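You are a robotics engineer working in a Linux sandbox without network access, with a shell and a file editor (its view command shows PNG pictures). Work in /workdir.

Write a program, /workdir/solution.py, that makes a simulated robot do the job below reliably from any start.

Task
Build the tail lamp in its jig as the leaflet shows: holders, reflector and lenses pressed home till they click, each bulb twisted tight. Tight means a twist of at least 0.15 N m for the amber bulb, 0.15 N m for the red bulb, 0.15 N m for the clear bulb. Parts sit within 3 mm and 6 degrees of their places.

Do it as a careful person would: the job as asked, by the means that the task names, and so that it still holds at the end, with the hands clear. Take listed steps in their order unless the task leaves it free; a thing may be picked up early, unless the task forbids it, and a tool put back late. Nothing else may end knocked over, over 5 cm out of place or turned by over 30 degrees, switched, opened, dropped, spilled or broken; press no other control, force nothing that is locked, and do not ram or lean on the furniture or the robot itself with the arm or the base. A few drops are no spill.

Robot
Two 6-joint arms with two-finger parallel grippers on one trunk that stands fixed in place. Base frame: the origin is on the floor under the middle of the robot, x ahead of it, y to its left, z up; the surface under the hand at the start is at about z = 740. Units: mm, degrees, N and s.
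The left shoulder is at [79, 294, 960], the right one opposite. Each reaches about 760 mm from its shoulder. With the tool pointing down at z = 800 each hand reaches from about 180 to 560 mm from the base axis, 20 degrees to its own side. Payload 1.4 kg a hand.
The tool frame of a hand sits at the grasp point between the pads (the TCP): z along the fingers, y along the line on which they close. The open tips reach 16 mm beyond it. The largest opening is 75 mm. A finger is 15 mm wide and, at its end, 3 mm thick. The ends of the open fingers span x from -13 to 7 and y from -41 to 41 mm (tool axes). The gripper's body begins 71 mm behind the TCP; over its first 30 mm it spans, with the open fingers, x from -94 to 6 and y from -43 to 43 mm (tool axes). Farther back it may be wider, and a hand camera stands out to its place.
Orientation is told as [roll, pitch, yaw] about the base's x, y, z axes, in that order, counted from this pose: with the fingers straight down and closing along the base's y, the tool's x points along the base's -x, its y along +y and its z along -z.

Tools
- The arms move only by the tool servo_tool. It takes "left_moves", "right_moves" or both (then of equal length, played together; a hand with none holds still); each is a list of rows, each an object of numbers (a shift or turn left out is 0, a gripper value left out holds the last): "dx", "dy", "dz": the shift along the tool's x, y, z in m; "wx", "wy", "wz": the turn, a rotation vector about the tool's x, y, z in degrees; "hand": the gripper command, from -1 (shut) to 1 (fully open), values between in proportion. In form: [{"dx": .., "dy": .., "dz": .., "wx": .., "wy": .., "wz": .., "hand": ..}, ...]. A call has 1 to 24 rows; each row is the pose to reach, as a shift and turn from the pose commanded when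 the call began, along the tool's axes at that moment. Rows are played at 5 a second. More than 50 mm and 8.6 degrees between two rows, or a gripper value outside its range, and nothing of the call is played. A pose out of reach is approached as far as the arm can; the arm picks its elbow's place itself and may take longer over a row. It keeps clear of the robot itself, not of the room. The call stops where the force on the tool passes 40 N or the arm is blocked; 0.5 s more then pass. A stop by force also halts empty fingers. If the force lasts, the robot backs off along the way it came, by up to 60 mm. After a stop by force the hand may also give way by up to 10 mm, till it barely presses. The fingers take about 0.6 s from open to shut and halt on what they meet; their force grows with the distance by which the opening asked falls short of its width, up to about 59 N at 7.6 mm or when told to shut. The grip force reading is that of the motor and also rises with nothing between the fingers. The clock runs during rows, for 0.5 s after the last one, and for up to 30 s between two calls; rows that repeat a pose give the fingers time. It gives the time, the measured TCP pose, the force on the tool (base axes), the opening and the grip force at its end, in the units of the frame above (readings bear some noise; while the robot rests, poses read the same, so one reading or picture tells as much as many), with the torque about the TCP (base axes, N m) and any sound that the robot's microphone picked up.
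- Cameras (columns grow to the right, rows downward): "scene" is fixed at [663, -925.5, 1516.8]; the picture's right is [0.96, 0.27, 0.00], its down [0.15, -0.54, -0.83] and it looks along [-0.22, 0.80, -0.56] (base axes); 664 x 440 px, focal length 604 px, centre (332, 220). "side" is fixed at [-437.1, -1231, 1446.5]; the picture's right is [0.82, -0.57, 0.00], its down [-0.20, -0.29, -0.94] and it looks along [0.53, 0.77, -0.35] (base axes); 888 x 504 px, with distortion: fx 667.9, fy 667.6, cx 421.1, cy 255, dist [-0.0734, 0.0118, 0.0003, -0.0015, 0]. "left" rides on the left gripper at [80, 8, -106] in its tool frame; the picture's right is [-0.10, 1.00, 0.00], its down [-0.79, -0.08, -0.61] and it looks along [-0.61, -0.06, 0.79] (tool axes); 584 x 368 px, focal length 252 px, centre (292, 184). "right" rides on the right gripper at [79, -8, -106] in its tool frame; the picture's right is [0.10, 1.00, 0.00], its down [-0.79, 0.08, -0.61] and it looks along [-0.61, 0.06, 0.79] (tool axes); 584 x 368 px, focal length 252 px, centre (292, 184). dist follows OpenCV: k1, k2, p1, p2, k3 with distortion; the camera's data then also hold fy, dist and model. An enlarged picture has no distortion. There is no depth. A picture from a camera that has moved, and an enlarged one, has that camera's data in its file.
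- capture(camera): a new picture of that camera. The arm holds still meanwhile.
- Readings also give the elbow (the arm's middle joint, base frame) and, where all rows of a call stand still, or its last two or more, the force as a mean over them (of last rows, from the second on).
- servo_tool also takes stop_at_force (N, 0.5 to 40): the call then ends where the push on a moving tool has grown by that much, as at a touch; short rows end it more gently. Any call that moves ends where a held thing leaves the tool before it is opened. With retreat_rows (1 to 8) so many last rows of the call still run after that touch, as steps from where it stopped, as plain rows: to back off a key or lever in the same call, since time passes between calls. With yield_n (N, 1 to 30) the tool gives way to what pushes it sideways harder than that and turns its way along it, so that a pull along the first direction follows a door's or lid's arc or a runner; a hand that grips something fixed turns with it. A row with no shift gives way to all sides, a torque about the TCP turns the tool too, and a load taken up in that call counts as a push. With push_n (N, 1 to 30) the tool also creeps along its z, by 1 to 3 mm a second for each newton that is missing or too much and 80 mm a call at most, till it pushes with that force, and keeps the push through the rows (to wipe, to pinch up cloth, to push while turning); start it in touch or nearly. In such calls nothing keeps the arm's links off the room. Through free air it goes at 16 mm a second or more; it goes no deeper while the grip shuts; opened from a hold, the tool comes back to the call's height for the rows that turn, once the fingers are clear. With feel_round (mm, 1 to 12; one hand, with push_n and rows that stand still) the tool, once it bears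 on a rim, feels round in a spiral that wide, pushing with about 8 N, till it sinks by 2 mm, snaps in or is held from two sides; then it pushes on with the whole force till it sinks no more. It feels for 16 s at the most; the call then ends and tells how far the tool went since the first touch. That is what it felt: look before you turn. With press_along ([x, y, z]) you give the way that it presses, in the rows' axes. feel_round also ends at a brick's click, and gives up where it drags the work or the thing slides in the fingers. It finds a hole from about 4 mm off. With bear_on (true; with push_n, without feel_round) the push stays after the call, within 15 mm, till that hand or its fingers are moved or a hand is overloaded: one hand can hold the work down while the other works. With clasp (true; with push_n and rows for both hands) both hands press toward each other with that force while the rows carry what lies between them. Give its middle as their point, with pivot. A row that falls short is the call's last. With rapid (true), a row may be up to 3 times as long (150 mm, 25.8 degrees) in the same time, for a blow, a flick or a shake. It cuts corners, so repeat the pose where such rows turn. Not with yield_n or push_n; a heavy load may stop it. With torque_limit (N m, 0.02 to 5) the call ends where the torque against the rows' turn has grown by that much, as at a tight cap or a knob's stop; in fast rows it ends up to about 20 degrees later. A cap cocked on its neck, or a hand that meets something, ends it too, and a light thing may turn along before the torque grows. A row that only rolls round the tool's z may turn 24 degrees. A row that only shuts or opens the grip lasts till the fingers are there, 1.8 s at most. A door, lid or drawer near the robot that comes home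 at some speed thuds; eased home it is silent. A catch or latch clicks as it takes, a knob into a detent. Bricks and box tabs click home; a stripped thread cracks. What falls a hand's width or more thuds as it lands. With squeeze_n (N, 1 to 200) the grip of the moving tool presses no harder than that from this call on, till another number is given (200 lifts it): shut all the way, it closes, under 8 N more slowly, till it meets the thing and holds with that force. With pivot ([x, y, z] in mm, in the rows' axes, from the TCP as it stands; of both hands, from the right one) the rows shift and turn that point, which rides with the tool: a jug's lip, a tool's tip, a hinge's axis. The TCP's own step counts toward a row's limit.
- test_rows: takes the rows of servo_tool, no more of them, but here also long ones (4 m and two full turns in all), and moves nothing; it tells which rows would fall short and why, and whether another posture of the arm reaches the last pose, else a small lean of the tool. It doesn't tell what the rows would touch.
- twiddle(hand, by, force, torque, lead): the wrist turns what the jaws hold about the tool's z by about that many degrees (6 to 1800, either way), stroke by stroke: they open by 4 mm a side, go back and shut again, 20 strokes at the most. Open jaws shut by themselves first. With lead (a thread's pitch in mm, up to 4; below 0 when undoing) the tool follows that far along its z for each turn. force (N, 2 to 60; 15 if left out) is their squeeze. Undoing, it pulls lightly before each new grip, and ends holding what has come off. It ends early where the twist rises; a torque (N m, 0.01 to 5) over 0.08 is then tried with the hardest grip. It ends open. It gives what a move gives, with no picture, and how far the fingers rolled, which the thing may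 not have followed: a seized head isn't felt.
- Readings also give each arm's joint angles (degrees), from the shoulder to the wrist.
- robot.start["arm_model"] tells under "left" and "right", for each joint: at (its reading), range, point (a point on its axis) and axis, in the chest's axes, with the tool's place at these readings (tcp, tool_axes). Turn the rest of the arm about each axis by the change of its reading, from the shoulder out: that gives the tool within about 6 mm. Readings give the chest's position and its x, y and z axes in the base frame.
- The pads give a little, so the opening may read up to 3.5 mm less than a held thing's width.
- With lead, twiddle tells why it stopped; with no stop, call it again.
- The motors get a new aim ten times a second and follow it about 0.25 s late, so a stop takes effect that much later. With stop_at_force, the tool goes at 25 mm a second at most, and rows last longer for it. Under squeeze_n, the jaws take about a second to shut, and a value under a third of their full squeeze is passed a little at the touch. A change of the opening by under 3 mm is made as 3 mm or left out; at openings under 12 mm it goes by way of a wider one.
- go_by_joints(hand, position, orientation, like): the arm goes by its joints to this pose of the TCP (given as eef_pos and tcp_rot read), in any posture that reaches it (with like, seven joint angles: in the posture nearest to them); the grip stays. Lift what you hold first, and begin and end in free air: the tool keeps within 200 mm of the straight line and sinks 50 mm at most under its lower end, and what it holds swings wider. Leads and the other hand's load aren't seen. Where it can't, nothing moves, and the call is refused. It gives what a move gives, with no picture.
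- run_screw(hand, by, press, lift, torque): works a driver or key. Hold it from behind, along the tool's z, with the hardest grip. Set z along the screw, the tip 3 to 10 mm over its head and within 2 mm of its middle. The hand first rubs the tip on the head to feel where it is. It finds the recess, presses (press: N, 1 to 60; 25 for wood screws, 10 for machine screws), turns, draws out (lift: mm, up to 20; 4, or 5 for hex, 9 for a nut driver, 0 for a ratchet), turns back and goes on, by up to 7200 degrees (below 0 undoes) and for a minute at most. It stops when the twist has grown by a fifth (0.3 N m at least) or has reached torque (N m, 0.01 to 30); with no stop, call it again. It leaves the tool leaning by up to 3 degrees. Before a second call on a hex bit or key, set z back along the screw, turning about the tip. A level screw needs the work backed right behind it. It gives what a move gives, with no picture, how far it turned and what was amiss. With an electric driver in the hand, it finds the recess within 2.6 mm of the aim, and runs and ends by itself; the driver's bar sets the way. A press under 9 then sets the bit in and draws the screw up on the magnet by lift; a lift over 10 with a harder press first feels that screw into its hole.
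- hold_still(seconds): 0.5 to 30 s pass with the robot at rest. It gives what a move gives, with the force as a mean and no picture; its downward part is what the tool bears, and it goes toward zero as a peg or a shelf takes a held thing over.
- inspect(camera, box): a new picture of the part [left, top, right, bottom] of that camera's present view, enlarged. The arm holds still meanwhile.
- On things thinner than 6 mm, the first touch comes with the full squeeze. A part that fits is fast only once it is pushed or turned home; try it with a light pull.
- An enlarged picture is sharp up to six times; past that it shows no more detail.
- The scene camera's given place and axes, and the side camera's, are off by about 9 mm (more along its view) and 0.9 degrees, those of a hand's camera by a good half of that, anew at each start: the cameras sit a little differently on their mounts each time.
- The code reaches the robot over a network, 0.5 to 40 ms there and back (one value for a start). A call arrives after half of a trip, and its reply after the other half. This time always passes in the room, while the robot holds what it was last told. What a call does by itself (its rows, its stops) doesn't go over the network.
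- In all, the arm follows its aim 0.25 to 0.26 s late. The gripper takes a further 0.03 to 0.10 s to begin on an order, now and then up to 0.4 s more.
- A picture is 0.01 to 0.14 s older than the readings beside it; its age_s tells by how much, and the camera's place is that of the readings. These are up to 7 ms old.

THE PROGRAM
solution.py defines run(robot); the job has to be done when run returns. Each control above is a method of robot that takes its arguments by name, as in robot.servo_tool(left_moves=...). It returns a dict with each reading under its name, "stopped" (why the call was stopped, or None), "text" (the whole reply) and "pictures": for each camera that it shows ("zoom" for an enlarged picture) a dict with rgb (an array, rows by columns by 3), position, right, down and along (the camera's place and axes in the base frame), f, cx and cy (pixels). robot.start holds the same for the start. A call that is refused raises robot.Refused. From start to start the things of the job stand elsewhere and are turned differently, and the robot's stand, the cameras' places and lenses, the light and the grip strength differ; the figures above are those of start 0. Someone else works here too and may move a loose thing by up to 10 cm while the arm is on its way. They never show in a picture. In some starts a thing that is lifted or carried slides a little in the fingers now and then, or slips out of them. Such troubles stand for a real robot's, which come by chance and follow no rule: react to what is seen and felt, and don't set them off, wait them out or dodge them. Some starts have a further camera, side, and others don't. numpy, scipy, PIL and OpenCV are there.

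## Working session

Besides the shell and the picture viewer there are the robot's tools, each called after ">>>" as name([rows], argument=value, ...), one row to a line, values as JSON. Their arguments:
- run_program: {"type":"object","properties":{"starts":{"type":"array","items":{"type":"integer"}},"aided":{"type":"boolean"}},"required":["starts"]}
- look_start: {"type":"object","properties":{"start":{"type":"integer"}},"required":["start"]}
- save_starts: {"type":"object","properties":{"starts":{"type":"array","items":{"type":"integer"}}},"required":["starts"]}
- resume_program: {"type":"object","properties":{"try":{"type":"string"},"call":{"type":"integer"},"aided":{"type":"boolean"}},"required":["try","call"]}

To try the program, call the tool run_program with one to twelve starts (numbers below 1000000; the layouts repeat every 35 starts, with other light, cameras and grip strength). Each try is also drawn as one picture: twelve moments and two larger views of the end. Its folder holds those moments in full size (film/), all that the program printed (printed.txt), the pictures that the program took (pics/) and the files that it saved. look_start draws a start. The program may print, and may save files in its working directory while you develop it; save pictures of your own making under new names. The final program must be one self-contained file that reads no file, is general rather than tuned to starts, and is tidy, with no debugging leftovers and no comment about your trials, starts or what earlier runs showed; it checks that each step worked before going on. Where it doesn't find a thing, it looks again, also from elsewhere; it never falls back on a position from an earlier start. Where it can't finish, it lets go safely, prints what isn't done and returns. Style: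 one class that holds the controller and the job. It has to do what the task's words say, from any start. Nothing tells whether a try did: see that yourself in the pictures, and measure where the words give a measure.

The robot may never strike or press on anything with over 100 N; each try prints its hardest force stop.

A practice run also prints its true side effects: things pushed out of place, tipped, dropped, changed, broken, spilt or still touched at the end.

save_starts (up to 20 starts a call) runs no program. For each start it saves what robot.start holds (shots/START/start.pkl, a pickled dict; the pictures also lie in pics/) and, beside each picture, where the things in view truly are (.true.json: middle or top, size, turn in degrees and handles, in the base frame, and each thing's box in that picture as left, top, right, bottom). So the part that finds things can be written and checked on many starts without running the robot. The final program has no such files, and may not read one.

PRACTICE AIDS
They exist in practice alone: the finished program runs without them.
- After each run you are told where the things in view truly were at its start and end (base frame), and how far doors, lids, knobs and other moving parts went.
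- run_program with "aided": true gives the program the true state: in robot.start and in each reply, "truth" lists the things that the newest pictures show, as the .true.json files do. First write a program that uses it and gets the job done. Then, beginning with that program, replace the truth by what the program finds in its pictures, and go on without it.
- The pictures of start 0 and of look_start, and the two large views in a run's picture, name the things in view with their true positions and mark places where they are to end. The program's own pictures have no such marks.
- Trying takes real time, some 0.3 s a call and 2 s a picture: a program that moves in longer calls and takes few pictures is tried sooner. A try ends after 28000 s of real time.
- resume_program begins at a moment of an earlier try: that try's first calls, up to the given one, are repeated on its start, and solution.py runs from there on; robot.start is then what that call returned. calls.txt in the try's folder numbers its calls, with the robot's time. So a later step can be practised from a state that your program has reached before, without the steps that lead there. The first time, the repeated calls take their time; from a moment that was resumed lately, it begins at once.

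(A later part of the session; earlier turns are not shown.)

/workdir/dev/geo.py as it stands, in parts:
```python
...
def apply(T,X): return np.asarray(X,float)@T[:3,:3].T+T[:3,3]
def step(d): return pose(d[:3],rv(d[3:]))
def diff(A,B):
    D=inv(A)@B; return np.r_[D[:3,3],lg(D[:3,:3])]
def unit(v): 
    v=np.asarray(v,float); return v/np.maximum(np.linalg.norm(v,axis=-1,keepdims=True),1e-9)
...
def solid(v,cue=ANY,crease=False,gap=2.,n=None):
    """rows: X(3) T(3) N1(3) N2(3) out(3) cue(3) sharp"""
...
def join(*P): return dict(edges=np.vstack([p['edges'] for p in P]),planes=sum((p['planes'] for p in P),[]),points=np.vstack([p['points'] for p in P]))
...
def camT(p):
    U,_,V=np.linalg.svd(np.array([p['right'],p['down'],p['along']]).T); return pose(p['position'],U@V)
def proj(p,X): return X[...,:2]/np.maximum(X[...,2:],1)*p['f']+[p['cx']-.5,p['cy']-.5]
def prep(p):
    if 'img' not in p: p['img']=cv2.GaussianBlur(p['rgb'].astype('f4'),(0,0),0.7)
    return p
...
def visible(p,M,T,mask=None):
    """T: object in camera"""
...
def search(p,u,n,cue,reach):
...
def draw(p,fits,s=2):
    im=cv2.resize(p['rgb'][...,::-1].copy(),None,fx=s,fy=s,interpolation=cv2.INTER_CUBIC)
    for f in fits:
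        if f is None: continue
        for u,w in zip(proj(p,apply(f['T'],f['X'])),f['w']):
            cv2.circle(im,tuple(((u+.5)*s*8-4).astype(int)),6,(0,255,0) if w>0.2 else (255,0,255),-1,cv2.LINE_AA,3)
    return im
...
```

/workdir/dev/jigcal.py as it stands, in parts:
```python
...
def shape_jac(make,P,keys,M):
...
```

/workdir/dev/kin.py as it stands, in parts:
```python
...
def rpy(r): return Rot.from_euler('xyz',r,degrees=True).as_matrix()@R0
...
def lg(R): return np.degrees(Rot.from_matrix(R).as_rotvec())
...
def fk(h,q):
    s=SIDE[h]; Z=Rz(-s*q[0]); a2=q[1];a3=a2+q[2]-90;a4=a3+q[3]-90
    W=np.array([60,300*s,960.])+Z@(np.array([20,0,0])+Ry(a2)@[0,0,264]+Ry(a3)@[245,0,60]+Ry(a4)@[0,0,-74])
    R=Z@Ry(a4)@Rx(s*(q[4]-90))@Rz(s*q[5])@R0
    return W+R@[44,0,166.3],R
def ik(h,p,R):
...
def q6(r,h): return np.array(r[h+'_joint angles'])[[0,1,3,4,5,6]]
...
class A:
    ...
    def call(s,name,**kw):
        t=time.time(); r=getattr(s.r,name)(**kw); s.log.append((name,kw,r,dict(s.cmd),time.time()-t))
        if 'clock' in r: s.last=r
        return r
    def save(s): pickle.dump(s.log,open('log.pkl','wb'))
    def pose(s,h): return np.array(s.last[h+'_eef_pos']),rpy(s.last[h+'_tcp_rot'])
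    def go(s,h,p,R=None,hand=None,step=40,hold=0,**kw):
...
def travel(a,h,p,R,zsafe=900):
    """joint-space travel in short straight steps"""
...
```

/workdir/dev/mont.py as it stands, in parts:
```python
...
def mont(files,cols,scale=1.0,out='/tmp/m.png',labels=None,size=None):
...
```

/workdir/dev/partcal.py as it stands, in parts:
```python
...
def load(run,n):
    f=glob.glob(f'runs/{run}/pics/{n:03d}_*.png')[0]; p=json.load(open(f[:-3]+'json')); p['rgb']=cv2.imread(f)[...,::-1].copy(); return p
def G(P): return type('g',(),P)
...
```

View /tmp/m.png

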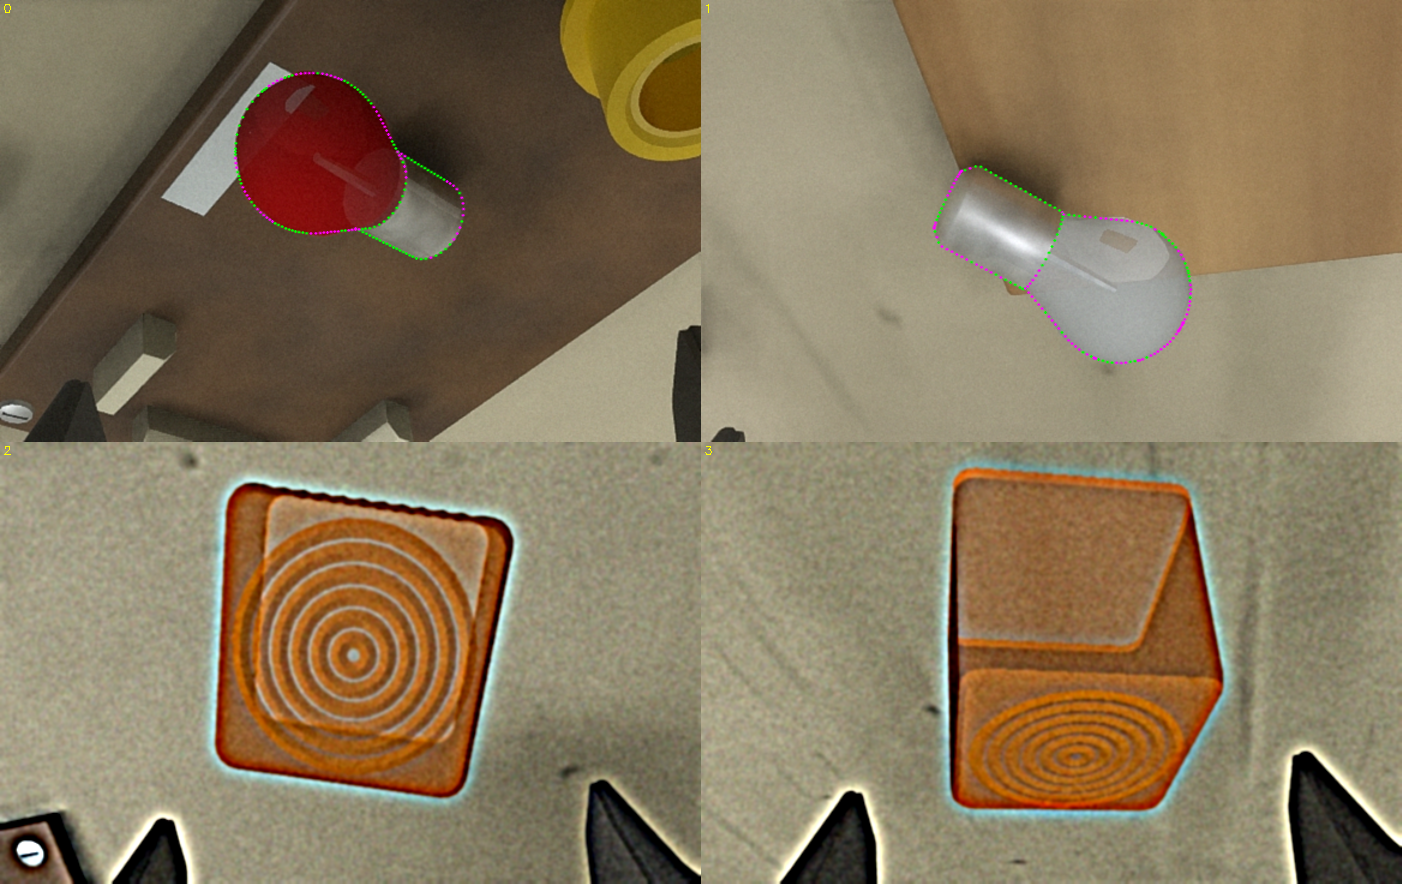

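```bash
cd /workdir; cat > solution.py <<'E'
import sys,os
sys.path.insert(0,'/workdir/dev')
from kin import *
def run(robot):
    a=A(robot); h='left'
    a.go('right',[280,-400,950],rpy([0,0,0]))
    travel(a,h,np.array([440,20,830.]),rpy([0,0,-30]))
    q0=ik(h,*a.cmd[h]); print('tri',len(a.log))
    amp=np.array([.6,1.2,1.2,3,3,4.5])
    for t in list(np.arange(0,1,.1))+list(np.arange(1,-1,-.1))+list(np.arange(-1,.61,.1)):
        a.go(h,*fk(h,q0+amp*t))
    print('press',len(a.log))
    a.go(h,[440,10,785],rpy([0,0,-30]),hand=-1,hold=4)
    for z in range(780,715,-3):
        r=a.go(h,[440,10,z],hold=1)
        if r['stopped'] or abs(r['left_wrist_force'][2])>30: break
    a.call('capture',camera=h)
    a.go(h,[440,10,800]); print('stop',len(a.log))
    r=a.go(h,[440,10,740],stop_at_force=5); print(r['stopped'])
    r=a.call('servo_tool',left_moves=[{}]*10,push_n=20); print(r['text'][:400])
    a.call('servo_tool',left_moves=[{'dz':-.03},{'dz':-.06}])
    r=a.call('go_by_joints',hand=h,position=[380,330,900],orientation=[0,0,0]); print(r['text'][:150],r['stopped']); a.cmd[h]=(np.array([380,330,900.]),rpy([0,0,0]))
    print('fingers',len(a.log))
    a.go(h,[300,330,900],rpy([0,20,0]))
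    for g in(1,.5,0,-.5,-1):
        r=a.go(h,*a.cmd[h],hand=g,hold=4); print(g,r['left_width'],r['left_grip_force'],len(a.log)); a.call('capture',camera=h); a.call('inspect',camera=h,box=[190,120,394,250])
    a.go(h,[380,100,930],rpy([0,0,0]),hand=1,hold=2)
    for y in(0,-90,60):
        travel(a,h,np.array([380,100,930.]),rpy([0,0,y])); a.call('capture',camera='side'); a.call('capture',camera='scene')
        for c in('side','scene'):
            k=robot.start['pictures'][c]; v=np.array([k['right'],k['down'],k['along']])@([380,100,1020]-k['position']); u=v[:2]/v[2]*k['f']+[k['cx'],k['cy']]; s=170/v[2]*k['f']
            a.call('inspect',camera=c,box=[int(max(0,x)) for x in(u[0]-s,u[1]-s,u[0]+s,u[1]+s)])
    a.save()
E
```

```text
(no output)
```

>>> run_program(starts=[12])

```text
start 12: the program ran to its end; ended at 89 s after 105 calls; force stops 0; side effects: none; picture: runs/006_start12/film.png
truly, at the start (base frame, mm): tail lamp housing middle [541.0, 90.0, 752.0], turned 92.0 degrees; green bulb holder middle [321.0, -140.0, 755.0], turned 179.0 degrees; blue bulb holder middle [260.0, -117.0, 755.0], turned -31.0 degrees; yellow bulb holder middle [214.0, -243.0, 755.0], turned 88.0 degrees; amber bulb middle [430.0, -402.0, 751.0], turned -118.0 degrees; red bulb middle [278.0, -360.0, 751.0], turned -64.0 degrees; clear bulb middle [517.0, -177.0, 751.0], turned 119.0 degrees; red reflector middle [317.0, -64.0, 747.0], turned -171.0 degrees; amber lens middle [334.0, 351.0, 768.0], turned 124.0 degrees; red lens middle [505.0, 282.0, 768.0], turned 93.0 degrees; clear lens middle [299.0, 64.0, 768.0], turned 61.0 degrees; bulb board middle [354.0, -244.0, 751.0], turned -86.0 degrees; tail lamp leaflet middle [715.0, 15.0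, 873.0], turned -86.0 degrees
truly, at the end (base frame, mm): tail lamp housing middle [541.0, 90.0, 752.0], turned 92.0 degrees; green bulb holder middle [321.0, -140.0, 755.0], turned 179.0 degrees; blue bulb holder middle [260.0, -117.0, 755.0], turned -31.0 degrees; yellow bulb holder middle [214.0, -243.0, 755.0], turned 88.0 degrees; amber bulb middle [430.0, -402.0, 751.0], turned -118.0 degrees; red bulb middle [278.0, -360.0, 751.0], turned -64.0 degrees; clear bulb middle [517.0, -177.0, 751.0], turned 119.0 degrees; red reflector middle [317.0, -64.0, 747.0], turned -171.0 degrees; amber lens middle [334.0, 351.0, 768.0], turned 124.0 degrees; red lens middle [505.0, 282.0, 768.0], turned 93.0 degrees; clear lens middle [299.0, 64.0, 768.0], turned 61.0 degrees; orange lead middle [277.0, -555.0, 743.0]; bulb board middle [354.0, -244.0, 751.0], turned -86.0 degrees; white lead middle [365.0, -555.0, 743.0]; green lead middle [453.0, -555.0, 743.0]; orange plug middle [298.0, -653.0, 747.0], turned 180.0 degrees
tri 3
press 50
stop 69
stopped in row 2 (left hand): the force on the tool changed by as much as was asked; the commanded pose now lies on the row's line, as far along as the tool got
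clock: 62.6
left_eef_pos: [440.0, 11.1, 761.3]
left_tcp_rot: [0.5, -0.1, -29.8]
left_wrist_force: [2.4, -1.8, 20.7]
left_mean force: [1.11, -0.7, 16.81]
left_moment: [-0.08, -0.11, -0.03]
left_width: 0.0
left_grip_force: 43.6
left_joint angles: [36.8, 72.2, 0.0, 40.4, 67.3, 90.5, 7.0]
left_elbow: [277.0, 136.9, 1040.9]
right_eef_pos: [278.5, -400.7, 949.8]
right_tcp_rot: [-0.2, 0.2, -0.2]
right_wr
clock: 65.1
left_eef_pos: [377.6, 330.5, 901.2]
left_tcp_rot: [0.4, 0.9, 0.6]
left_wrist_force: [1.2, -0.4, -0.3]
left_moment: [-0.01, -0.05, 0.02]
le None
fingers 73
1 75.0 0.0 75
0.5 56.0 0.1 78
0 38.0 0.1 81
-0.5 19.0 0.1 84
-1 0.0 43.7 87
```

```bash
cd /workdir; R=$(ls -d runs/*|tail -1); cat > /tmp/a.py <<E
import sys; sys.path.insert(0,'dev')
from kin import *
np.set_printoptions(precision=2,suppress=True,linewidth=200)
L=pickle.load(open('$R/log.pkl','rb'));h='left'
q0=ik(h,*L[2][3][h])
for i,(n,kw,r,cmd,t) in enumerate(L[:82]):
    if i<2 or n!='servo_tool': continue
    if i<50:
        if i%2: print(i,(ik(h,*cmd[h])-q0),q6(r,h)-q0,np.array(r['left_wrist_force']),np.array(r['left_moment']))
    else: print(i,cmd[h][0][2],r['left_eef_pos'],q6(r,h)-ik(h,*cmd[h]),r['left_wrist_force'],r['left_moment'],r['stopped'])
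E
python3 /tmp/a.py
```

```text
3 [-0.  0.  0. -0.  0. -0.] [-0.04  0.23 -0.81  0.28 -0.2   0.36] [-0.3  1.2  0.4] [ 0.02 -0.02  0.  ]
5 [0.12 0.24 0.24 0.6  0.6  0.9 ] [0.16 0.43 0.39 0.58 0.4  0.56] [ 1.5 -1.8 -0.4] [-0.01  0.02  0.01]
7 [0.24 0.48 0.48 1.2  1.2  1.8 ] [ 0.26  0.43 -0.01  1.08  0.7   1.26] [-2.5  2.5 -0.2] [-0.01  0.01 -0.01]
9 [0.36 0.72 0.72 1.8  1.8  2.7 ] [0.26 0.63 1.09 1.48 1.2  2.16] [ 1.3 -1.3  0.1] [-0.01  0.01 -0.03]
11 [0.48 0.96 0.96 2.4  2.4  3.6 ] [0.36 0.93 1.89 2.18 1.8  3.06] [ 2.  -0.4 -0.8] [0.   0.01 0.  ]
13 [0.6 1.2 1.2 3.  3.  4.5] [0.56 1.03 1.99 2.48 2.6  3.96] [ 0.6 -1.7 -0.7] [ 0.02  0.04 -0.02]
15 [0.48 0.96 0.96 2.4  2.4  3.6 ] [0.56 1.03 0.79 2.48 2.5  3.96] [ 0.9 -0.3 -0.1] [0.03 0.01 0.03]
17 [0.36 0.72 0.72 1.8  1.8  2.7 ] [0.36 0.93 0.79 2.08 2.2  3.16] [ 2.9 -1.7 -0.7] [0.01 0.02 0.05]
19 [0.24 0.48 0.48 1.2  1.2  1.8 ] [ 0.26  0.83 -0.11  1.68  1.6   2.36] [-0.9  0.9  0.4] [-0.04  0.02  0.01]
21 [0.12 0.24 0.24 0.6  0.6  0.9 ] [0.16 0.73 0.19 1.08 0.9  1.36] [ 2.6 -2.1 -0.2] [ 0.04 -0.01  0.01]
23 [-0.  0.  0. -0.  0. -0.] [-0.04 -0.07  0.89 -0.22  0.3   0.66] [ 2.5 -1.4 -0.8] [ 0.04 -0.01  0.02]
25 [-0.12 -0.24 -0.24 -0.6  -0.6  -0.9 ] [-0.04  0.23 -0.91  0.08 -0.1  -0.44] [-0.9 -0.2 -1.2] [ 0.   -0.01  0.  ]
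27 [-0.24 -0.48 -0.48 -1.2  -1.2  -1.8 ] [-0.24 -0.47 -0.01 -1.22 -1.   -1.44] [-0.6  0.1 -1.2] [ 0.02  0.04 -0.02]
29 [-0.36 -0.72 -0.72 -1.8  -1.8  -2.7 ] [-0.34 -0.67 -0.41 -1.82 -1.5  -2.24] [ 2.6 -2.7  0.4] [ 0.02 -0.01  0.02]
31 [-0.48 -0.96 -0.96 -2.4  -2.4  -3.6 ] [-0.34 -0.67 -1.21 -2.02 -1.9  -2.84] [-1.5  1.2 -0.5] [ 0.02 -0.01  0.02]
33 [-0.6 -1.2 -1.2 -3.  -3.  -4.5] [-0.54 -0.67 -1.71 -2.22 -2.7  -4.14] [ 2.8 -1.   1.1] [0.06 0.01 0.02]
35 [-0.48 -0.96 -0.96 -2.4  -2.4  -3.6 ] [-0.44 -1.07 -0.21 -2.62 -2.6  -4.04] [ 3.1 -2.9  0.3] [0.01 0.02 0.  ]
37 [-0.36 -0.72 -0.72 -1.8  -1.8  -2.7 ] [-0.34 -0.47 -1.61 -2.02 -2.2  -3.14] [-2.   0.7  0.8] [-0.01  0.01  0.  ]
39 [-0.24 -0.48 -0.48 -1.2  -1.2  -1.8 ] [-0.24 -0.67 -0.01 -1.62 -1.6  -2.24] [ 0.1  0.1 -0.3] [0.03 0.01 0.  ]
41 [-0.12 -0.24 -0.24 -0.6  -0.6  -0.9 ] [-0.14 -0.57  0.59 -1.22 -0.9  -1.44] [ 1.8 -1.4 -0.4] [-0.02  0.   -0.04]
43 [-0.  0.  0. -0.  0. -0.] [-0.04 -0.47  1.09 -0.62 -0.3  -0.54] [ 2.4 -1.1 -0.1] [-0.02  0.01  0.  ]
45 [0.12 0.24 0.24 0.6  0.6  0.9 ] [ 0.16 -0.37  1.39 -0.32  0.3   0.26] [-2.   2.3  0. ] [-0.04 -0.03 -0.03]
47 [0.24 0.48 0.48 1.2  1.2  1.8 ] [0.26 0.03 0.99 0.58 0.8  1.36] [-0.4  1.5  0.7] [-0.02  0.   -0.02]
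49 [0.36 0.72 0.72 1.8  1.8  2.7 ] [0.36 0.83 0.19 1.78 1.4  2.36] [-3.   2.6 -0.3] [-0.03  0.02 -0.01]
50 785.0 [439.0, 11.9, 784.1] [ 0.07 -0.57  1.28 -0.51  0.5   0.37] [1.9, -1.0, 0.8] [0.01, 0.01, 0.02] None
51 780.0 [440.0, 10.9, 781.5] [ 0.07 -0.6   0.9  -0.4   0.5   0.37] [0.6, -0.7, -0.4] [0.02, -0.01, 0.03] None
52 777.0 [440.0, 11.1, 779.0] [ 0.07 -0.75  0.92 -0.37  0.5   0.37] [-2.1, 3.2, 0.4] [0.04, -0.01, 0.03] None
53 774.0 [440.2, 10.8, 776.6] [ 0.07 -0.72  0.87 -0.35  0.5   0.37] [-0.5, 0.1, 0.5] [0.07, -0.01, 0.02] None
54 771.0 [440.1, 11.1, 772.9] [ 0.07 -0.8   1.14 -0.54  0.5   0.37] [0.8, -0.4, 0.4] [0.02, 0.02, 0.01] None
55 768.0 [439.9, 11.0, 769.3] [ 0.07 -0.59  0.93 -0.35  0.5   0.37] [1.1, 0.0, 0.4] [0.01, 0.01, 0.0] None
56 765.0 [440.0, 10.6, 767.6] [ 0.07 -0.59  0.65 -0.16  0.5   0.37] [-2.5, 1.6, 0.3] [0.03, 0.01, 0.02] None
57 762.0 [439.4, 11.2, 764.7] [ 0.07 -0.8   0.99 -0.19  0.5   0.37] [2.7, -1.2, 5.1] [0.02, -0.06, 0.02] None
58 759.0 [439.1, 11.1, 764.0] [ 0.07 -1.02  0.84  0.18  0.5   0.37] [3.7, -1.4, 9.5] [-0.04, -0.06, 0.02] None
59 756.0 [439.2, 11.2, 763.3] [ 0.07 -0.95  0.32  0.83  0.5   0.37] [-1.9, 1.7, 7.7] [-0.03, -0.08, 0.02] None
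60 753.0 [439.2, 11.3, 762.8] [ 0.07 -1.1   0.02  1.28  0.5   0.27] [2.2, -0.9, 15.2] [-0.01, -0.06, 0.04] None
61 750.0 [439.2, 11.9, 762.1] [ 0.07 -1.35 -0.07  1.61  0.5   0.27] [1.5, -0.3, 16.3] [-0.06, -0.09, 0.04] None
62 747.0 [438.8, 11.7, 761.6] [ 0.07 -1.71  0.17  1.74  0.5   0.27] [1.8, -1.6, 20.4] [-0.08, -0.15, 0.02] None
63 744.0 [438.8, 11.9, 760.8] [ 0.07 -1.98  0.22  2.06  0.5   0.27] [-0.6, 0.9, 22.2] [-0.08, -0.14, 0.04] None
64 741.0 [438.4, 12.5, 760.3] [ 0.07 -2.25  0.19  2.37  0.5   0.27] [0.2, -0.6, 25.0] [-0.09, -0.18, 0.06] None
65 738.0 [438.0, 13.2, 758.9] [ 0.07 -2.14 -0.33  3.17  0.5   0.27] [0.8, -0.1, 27.7] [-0.07, -0.13, 0.03] None
66 735.0 [437.3, 13.4, 757.5] [-0.03 -2.44 -0.12  3.36  0.5   0.27] [1.2, -1.8, 30.2] [-0.07, -0.18, 0.07] None
68 800.0 [444.4, 8.0, 796.1] [ 0.07 -0.13  0.92 -1.99  0.5   0.17] [1.0, -0.9, 0.0] [0.01, -0.02, 0.02] None
69 740.0 [439.8, 12.0, 765.2] [-0.03 -2.65 -0.55  3.2   0.5   0.27] [2.0, -1.3, 3.1] [0.01, -0.04, 0.01] stopped in row 2 (left hand): the force on the tool changed by as much as was asked; the commanded pose now lies on the row's line, as far along as the tool got
70 740.0 [440.0, 11.1, 761.3] [ 0.07 -2.35 -0.25  2.5   0.5   0.27] [2.4, -1.8, 20.7] [-0.08, -0.11, -0.03] None
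71 740.0 [442.2, 10.1, 803.4] [-0.03 -4.45 -5.75  9.5   0.5   0.17] [-0.8, 0.3, -0.9] [0.0, 0.0, 0.03] None
73 900.0 [305.3, 328.7, 898.9] [-0.03 -0.09 -0.29 -0.95 -0.53  0.26] [-0.7, -0.1, 1.2] [-0.01, 0.0, 0.01] None
74 900.0 [301.7, 329.1, 899.3] [ 0.07  0.01 -0.09 -0.35 -0.23  0.16] [-0.2, 0.1, -0.1] [-0.01, -0.02, 0.01] None
77 900.0 [301.8, 329.4, 899.7] [-0.03  0.21 -0.39 -0.05 -0.23  0.26] [-1.1, 0.1, -0.4] [-0.01, -0.02, -0.01] None
80 900.0 [299.3, 329.2, 899.5] [-0.03  0.11  0.11 -0.05 -0.23  0.16] [1.0, -0.3, 0.3] [-0.01, 0.03, 0.02] None
```

```bash
cd /workdir; python3 - <<'E'
import sys; sys.path.insert(0,'dev')
from partcal import *
L=pickle.load(open('runs/006_start12/log.pkl','rb'))
P=[(i,list(r['pictures'].values())[0]) for i,(n,kw,r,c,t) in enumerate(L) if n in('capture','inspect') and i>73]
print([(i,p['rgb'].shape[:2],round(p['f'])) for i,p in P])
g=lambda p:(255*(p['rgb'][...,::-1]/255.)**.6).astype('u1')
def grid(im,s):
    im=cv2.resize(im,None,fx=s,fy=s,interpolation=cv2.INTER_CUBIC)
    for x in range(0,600,50): cv2.line(im,(int(x*s),0),(int(x*s),8),(0,0,255));cv2.putText(im,str(x),(int(x*s),20),0,.35,(0,0,255))
    for y in range(0,400,50): cv2.line(im,(0,int(y*s)),(8,int(y*s)),(0,0,255));cv2.putText(im,str(y),(10,int(y*s)),0,.35,(0,0,255))
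    return im
mont([grid(g(P[k][1]),1.5) for k in(0,8,1,9)],2,labels=['']*4)
mont([g(P[k][1])[:,:560] for k in(12,13,16,17,20,21)],3,size=(600,500),out='/tmp/m2.png')
E
```

```text
[(75, (368, 584), 252), (76, (368, 584), 714), (78, (368, 584), 252), (79, (368, 584), 714), (81, (368, 584), 252), (82, (368, 584), 714), (84, (368, 584), 252), (85, (368, 584), 714), (87, (368, 584), 252), (88, (368, 584), 714), (91, (504, 888), 622), (92, (440, 664), 439), (93, (505, 888), 1438), (94, (440, 664), 1096), (96, (504, 888), 622), (97, (440, 664), 439), (98, (505, 888), 1438), (99, (440, 664), 1096), (102, (504, 888), 622), (103, (440, 664), 439), (104, (505, 888), 1438), (105, (440, 664), 1096)]
```

View /tmp/m.png

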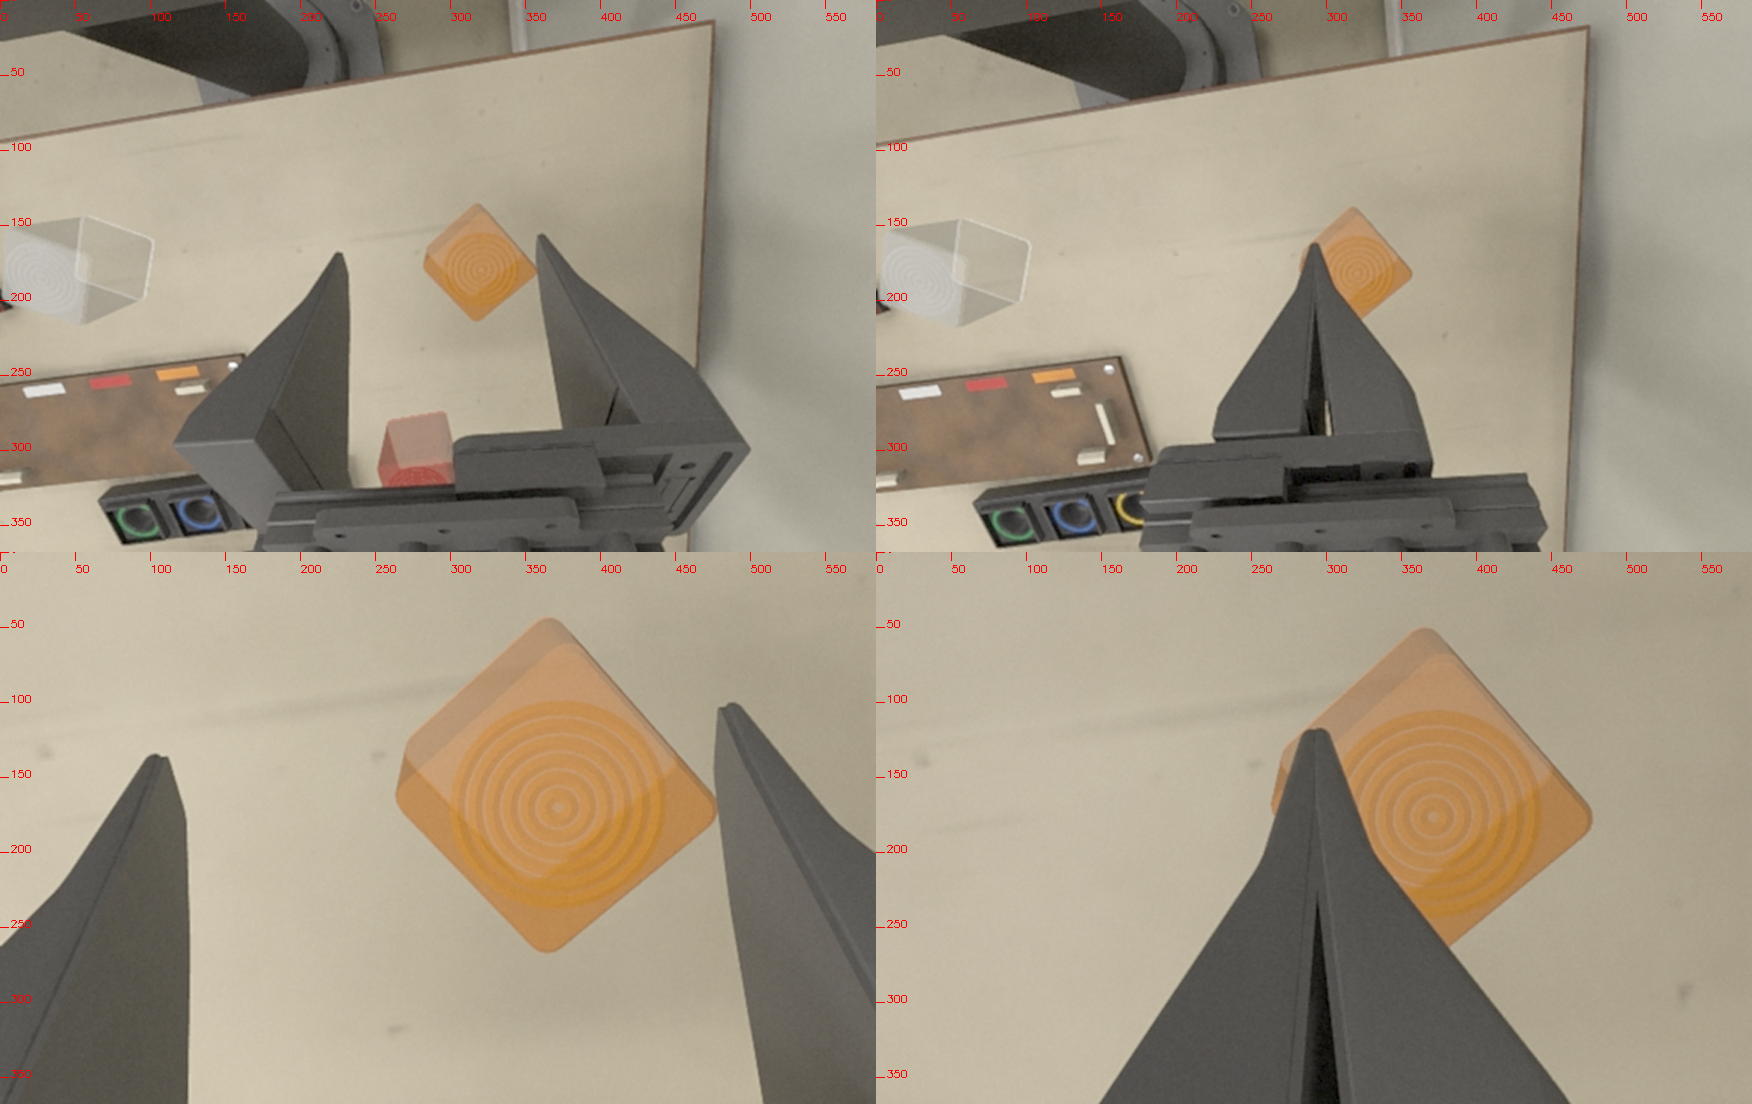

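View /tmp/m2.png

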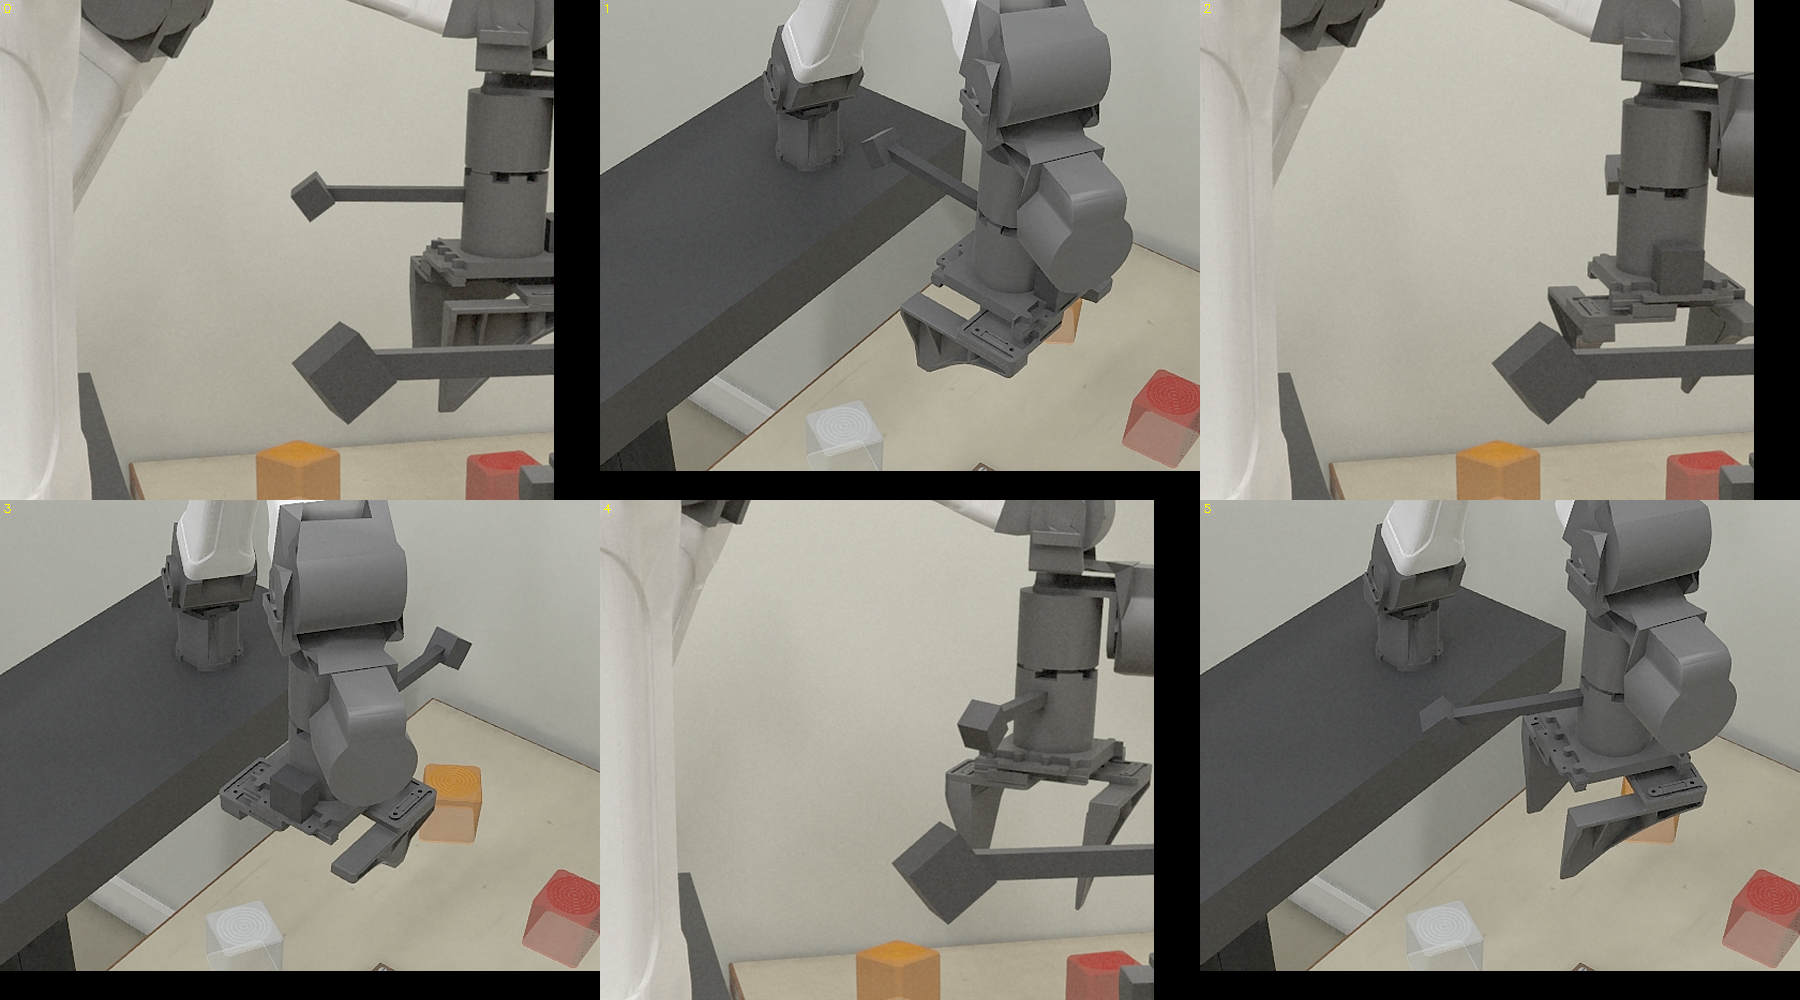

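```bash
cd /workdir; cat > dev/fingercal.py <<'E'
import sys; sys.path.insert(0,'dev')
from partcal import *
import kin
def mounts():
    out={}
    for h in('left','right'):
        Ts=[]
        for s in range(35):
            st=pickle.load(open(f'shots/{s}/start.pkl','rb')); Ts.append(inv(pose(st[h+'_eef_pos'],kin.rpy(st[h+'_tcp_rot'])))@camT(st['pictures'][h]))
        d=np.array([diff(Ts[0],T) for T in Ts]); out[h]=Ts[0]@step(d.mean(0)); print(h,out[h][:3,3],lg(out[h][:3,:3]),out[h][:3,:3].T.round(4).tolist(),d.std(0))
    return out
def fingers(P,w):
    g=G(P); parts=[]
    S=[(16,g.b0,g.f0,g.t0),(g.z1,g.b1,g.f1,g.t1),(g.z2,g.b2,g.f2,g.t2),(g.z3,g.b3,g.f3,g.t3)]
    for s in(-1,1):
        for A,B in zip(S,S[1:]):
            parts.append(solid([np.array([[b,s*w/2,z],[f,s*w/2,z],[f,s*(w/2+t),z],[max(b,f-12),s*(w/2+t),z]]) for z,b,f,t in(A,B)],DARK,False,1))
    M=join(*parts); E=M['edges']; M['edges']=E[(np.abs(E[:,5])>0.2)|(E[:,2]>15)]
    return M
if __name__=='__main__':
    MT=mounts()['left']
    L=pickle.load(open('runs/006_start12/log.pkl','rb'))
    P=[(list(r['pictures'].values())[0]) for i,(n,kw,r,c,t) in enumerate(L) if n in('capture','inspect') and 73<i<89]
    Tc=MT@step([-1.91,-2.46,-3.66,.51,.21,.3]); T=inv(Tc)
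    def tri(a,b,dy,k=0):
        rays=[Tc[:3,:3]@unit([(u[0]/1.5-P[k]['cx'])/P[k]['f'],(u[1]/1.5-P[k]['cy'])/P[k]['f'],1]) for u in(a,b)]
        t=np.linalg.lstsq(np.c_[rays[0],-rays[1]],np.array([0,dy,0.]),rcond=None)[0]; return Tc[:3,3]+rays[0]*t[0],Tc[:3,3]+rays[1]*t[1]
    print('tip L/R',tri((155,755-552),(732,703-552),-75-3,1),'kneeL',tri((62,888-552),(1265-876,855-552),-37.5,1),'kneeR',tri((835,823-552),(1374-876,852-552),37.5,1))
    print('baseL',tri((174,442),(1213-876,437),-37.5),'baseR',tri((750,449),(1433-876,466),37.5),'innerback',tri((186,820-552),(718,770-552),-75,1))
    S=dict(b0=-5,f0=2,t0=2,z1=8,b1=-12,f1=2.5,t1=4,z2=-6,b2=-25,f2=3,t2=7,z3=-45,b3=-70,f3=5,t3=24)
    W=[75,75,56.25,56.25,37.5,37.5,18.75,18.75,0,0]; keys=[k for k in S if k!='z3']; x=np.zeros(6)
    for reach in(14,14,12,10,8,8,6,6,4,4,3,3,2,2):
        A=np.diag([1/9.]*len(keys)+[1,1,1,100,100,100]); B=np.r_[np.zeros(len(keys)),-x*[1,1,1,100,100,100]]; F=[]
        for p,w in list(zip(P,W))[:8]:
            prep(p); M=fingers(S,w); D=shape_jac(lambda Q:fingers(Q,w),S,keys,M); Tk=T@step(x)
            i,u,n,cue=visible(p,M,Tk); d,b=search(p,u,n,cue,reach); X=M['edges'][i,:3]; J=jac(p,Tk,X,n); K=np.c_[np.einsum('knd,nd->nk',D[:,i],J[:,:3]),J]
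            wt=np.clip((b-5)/8,0,1)/(1+(d/(reach/3))**2)**2*.3; A+=K.T@(K*wt[:,None]); B+=K.T@(wt*d); F.append(dict(T=Tk,X=X,w=wt*3))
        d=np.linalg.solve(A,B)
        for k,v in zip(keys,d): S[k]+=np.clip(v,-2,2)
        x+=d[-6:]
    print({k:round(float(v),2) for k,v in S.items()},x)
    mont([draw(P[k],[F[k]],1.3) for k in(0,1,4,7)],2)
E
python3 dev/fingercal.py
cat > /tmp/a.py <<'E'
import sys; sys.path.insert(0,'dev')
from partcal import *
ims=[]
for s in(4,9,12,14,16,21,29,33):
    st=pickle.load(open(f'shots/{s}/start.pkl','rb')); p=st['pictures']['scene']
    ys,xs=np.meshgrid(np.arange(750,-750,-3.),np.arange(1100,50,-3.))
    u=proj(p,apply(inv(camT(p)),np.stack([xs,ys,0*xs+740],-1))); im=cv2.remap(p['rgb'][...,::-1].copy(),u[...,0].astype('f4'),u[...,1].astype('f4'),1)
    for y in range(-600,700,200): cv2.line(im,((750-y)//3,0),((750-y)//3,350),(255,0,0),1)
    for x in range(200,1100,200): cv2.line(im,(0,(1100-x)//3),(500,(1100-x)//3),(255,0,0),1)
    ims.append(im)
mont(ims,4,out='/tmp/m2.png',labels='4 9 12 14 16 21 29 33'.split())
E
python3 /tmp/a.py
```

```text
left [  79.5     7.79 -107.07] [-28.44 -31.37  91.76] [[-0.0974, 0.9952, 0.0001], [-0.787, -0.0769, -0.6121], [-0.6092, -0.0597, 0.7908]] [0.27 0.28 0.25 0.05 0.06 0.05]
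right [  79.41   -7.82 -107.52] [-30.57 -27.72  81.09] [[0.0976, 0.9952, 0.0001], [-0.787, 0.0772, -0.6121], [-0.6092, 0.0597, 0.7908]] [0.26 0.31 0.92 0.05 0.06 0.05]
tip L/R (array([  7.07, -39.46,  13.81]), array([ 7.21, 38.54, 13.9 ])) kneeL (array([  9.06, -43.53, -15.81]), array([  9.62,  -6.05, -15.37])) kneeR (array([  7.95,  43.59, -14.07]), array([  7.82,   6.09, -14.18]))
baseL (array([  8.91, -60.62, -62.97]), array([  8.4 , -23.15, -63.84])) baseR (array([  6.53,  60.08, -70.47]), array([  6.05,  22.61, -71.5 ])) innerback (array([ -3.86, -37.73,  13.25]), array([-3.29, 37.26, 13.66]))
{'b0': -4.17, 'f0': 6.14, 't0': 2.96, 'z1': 1.08, 'b1': -17.92, 'f1': 5.66, 't1': 5.87, 'z2': -10.99, 'b2': -24.33, 'f2': 5.82, 't2': 7.97, 'z3': -45.0, 'b3': -46.78, 'f3': 5.42, 't3': 22.49} [ 0.05 -0.56 -1.03  0.04 -0.   -0.03]
```

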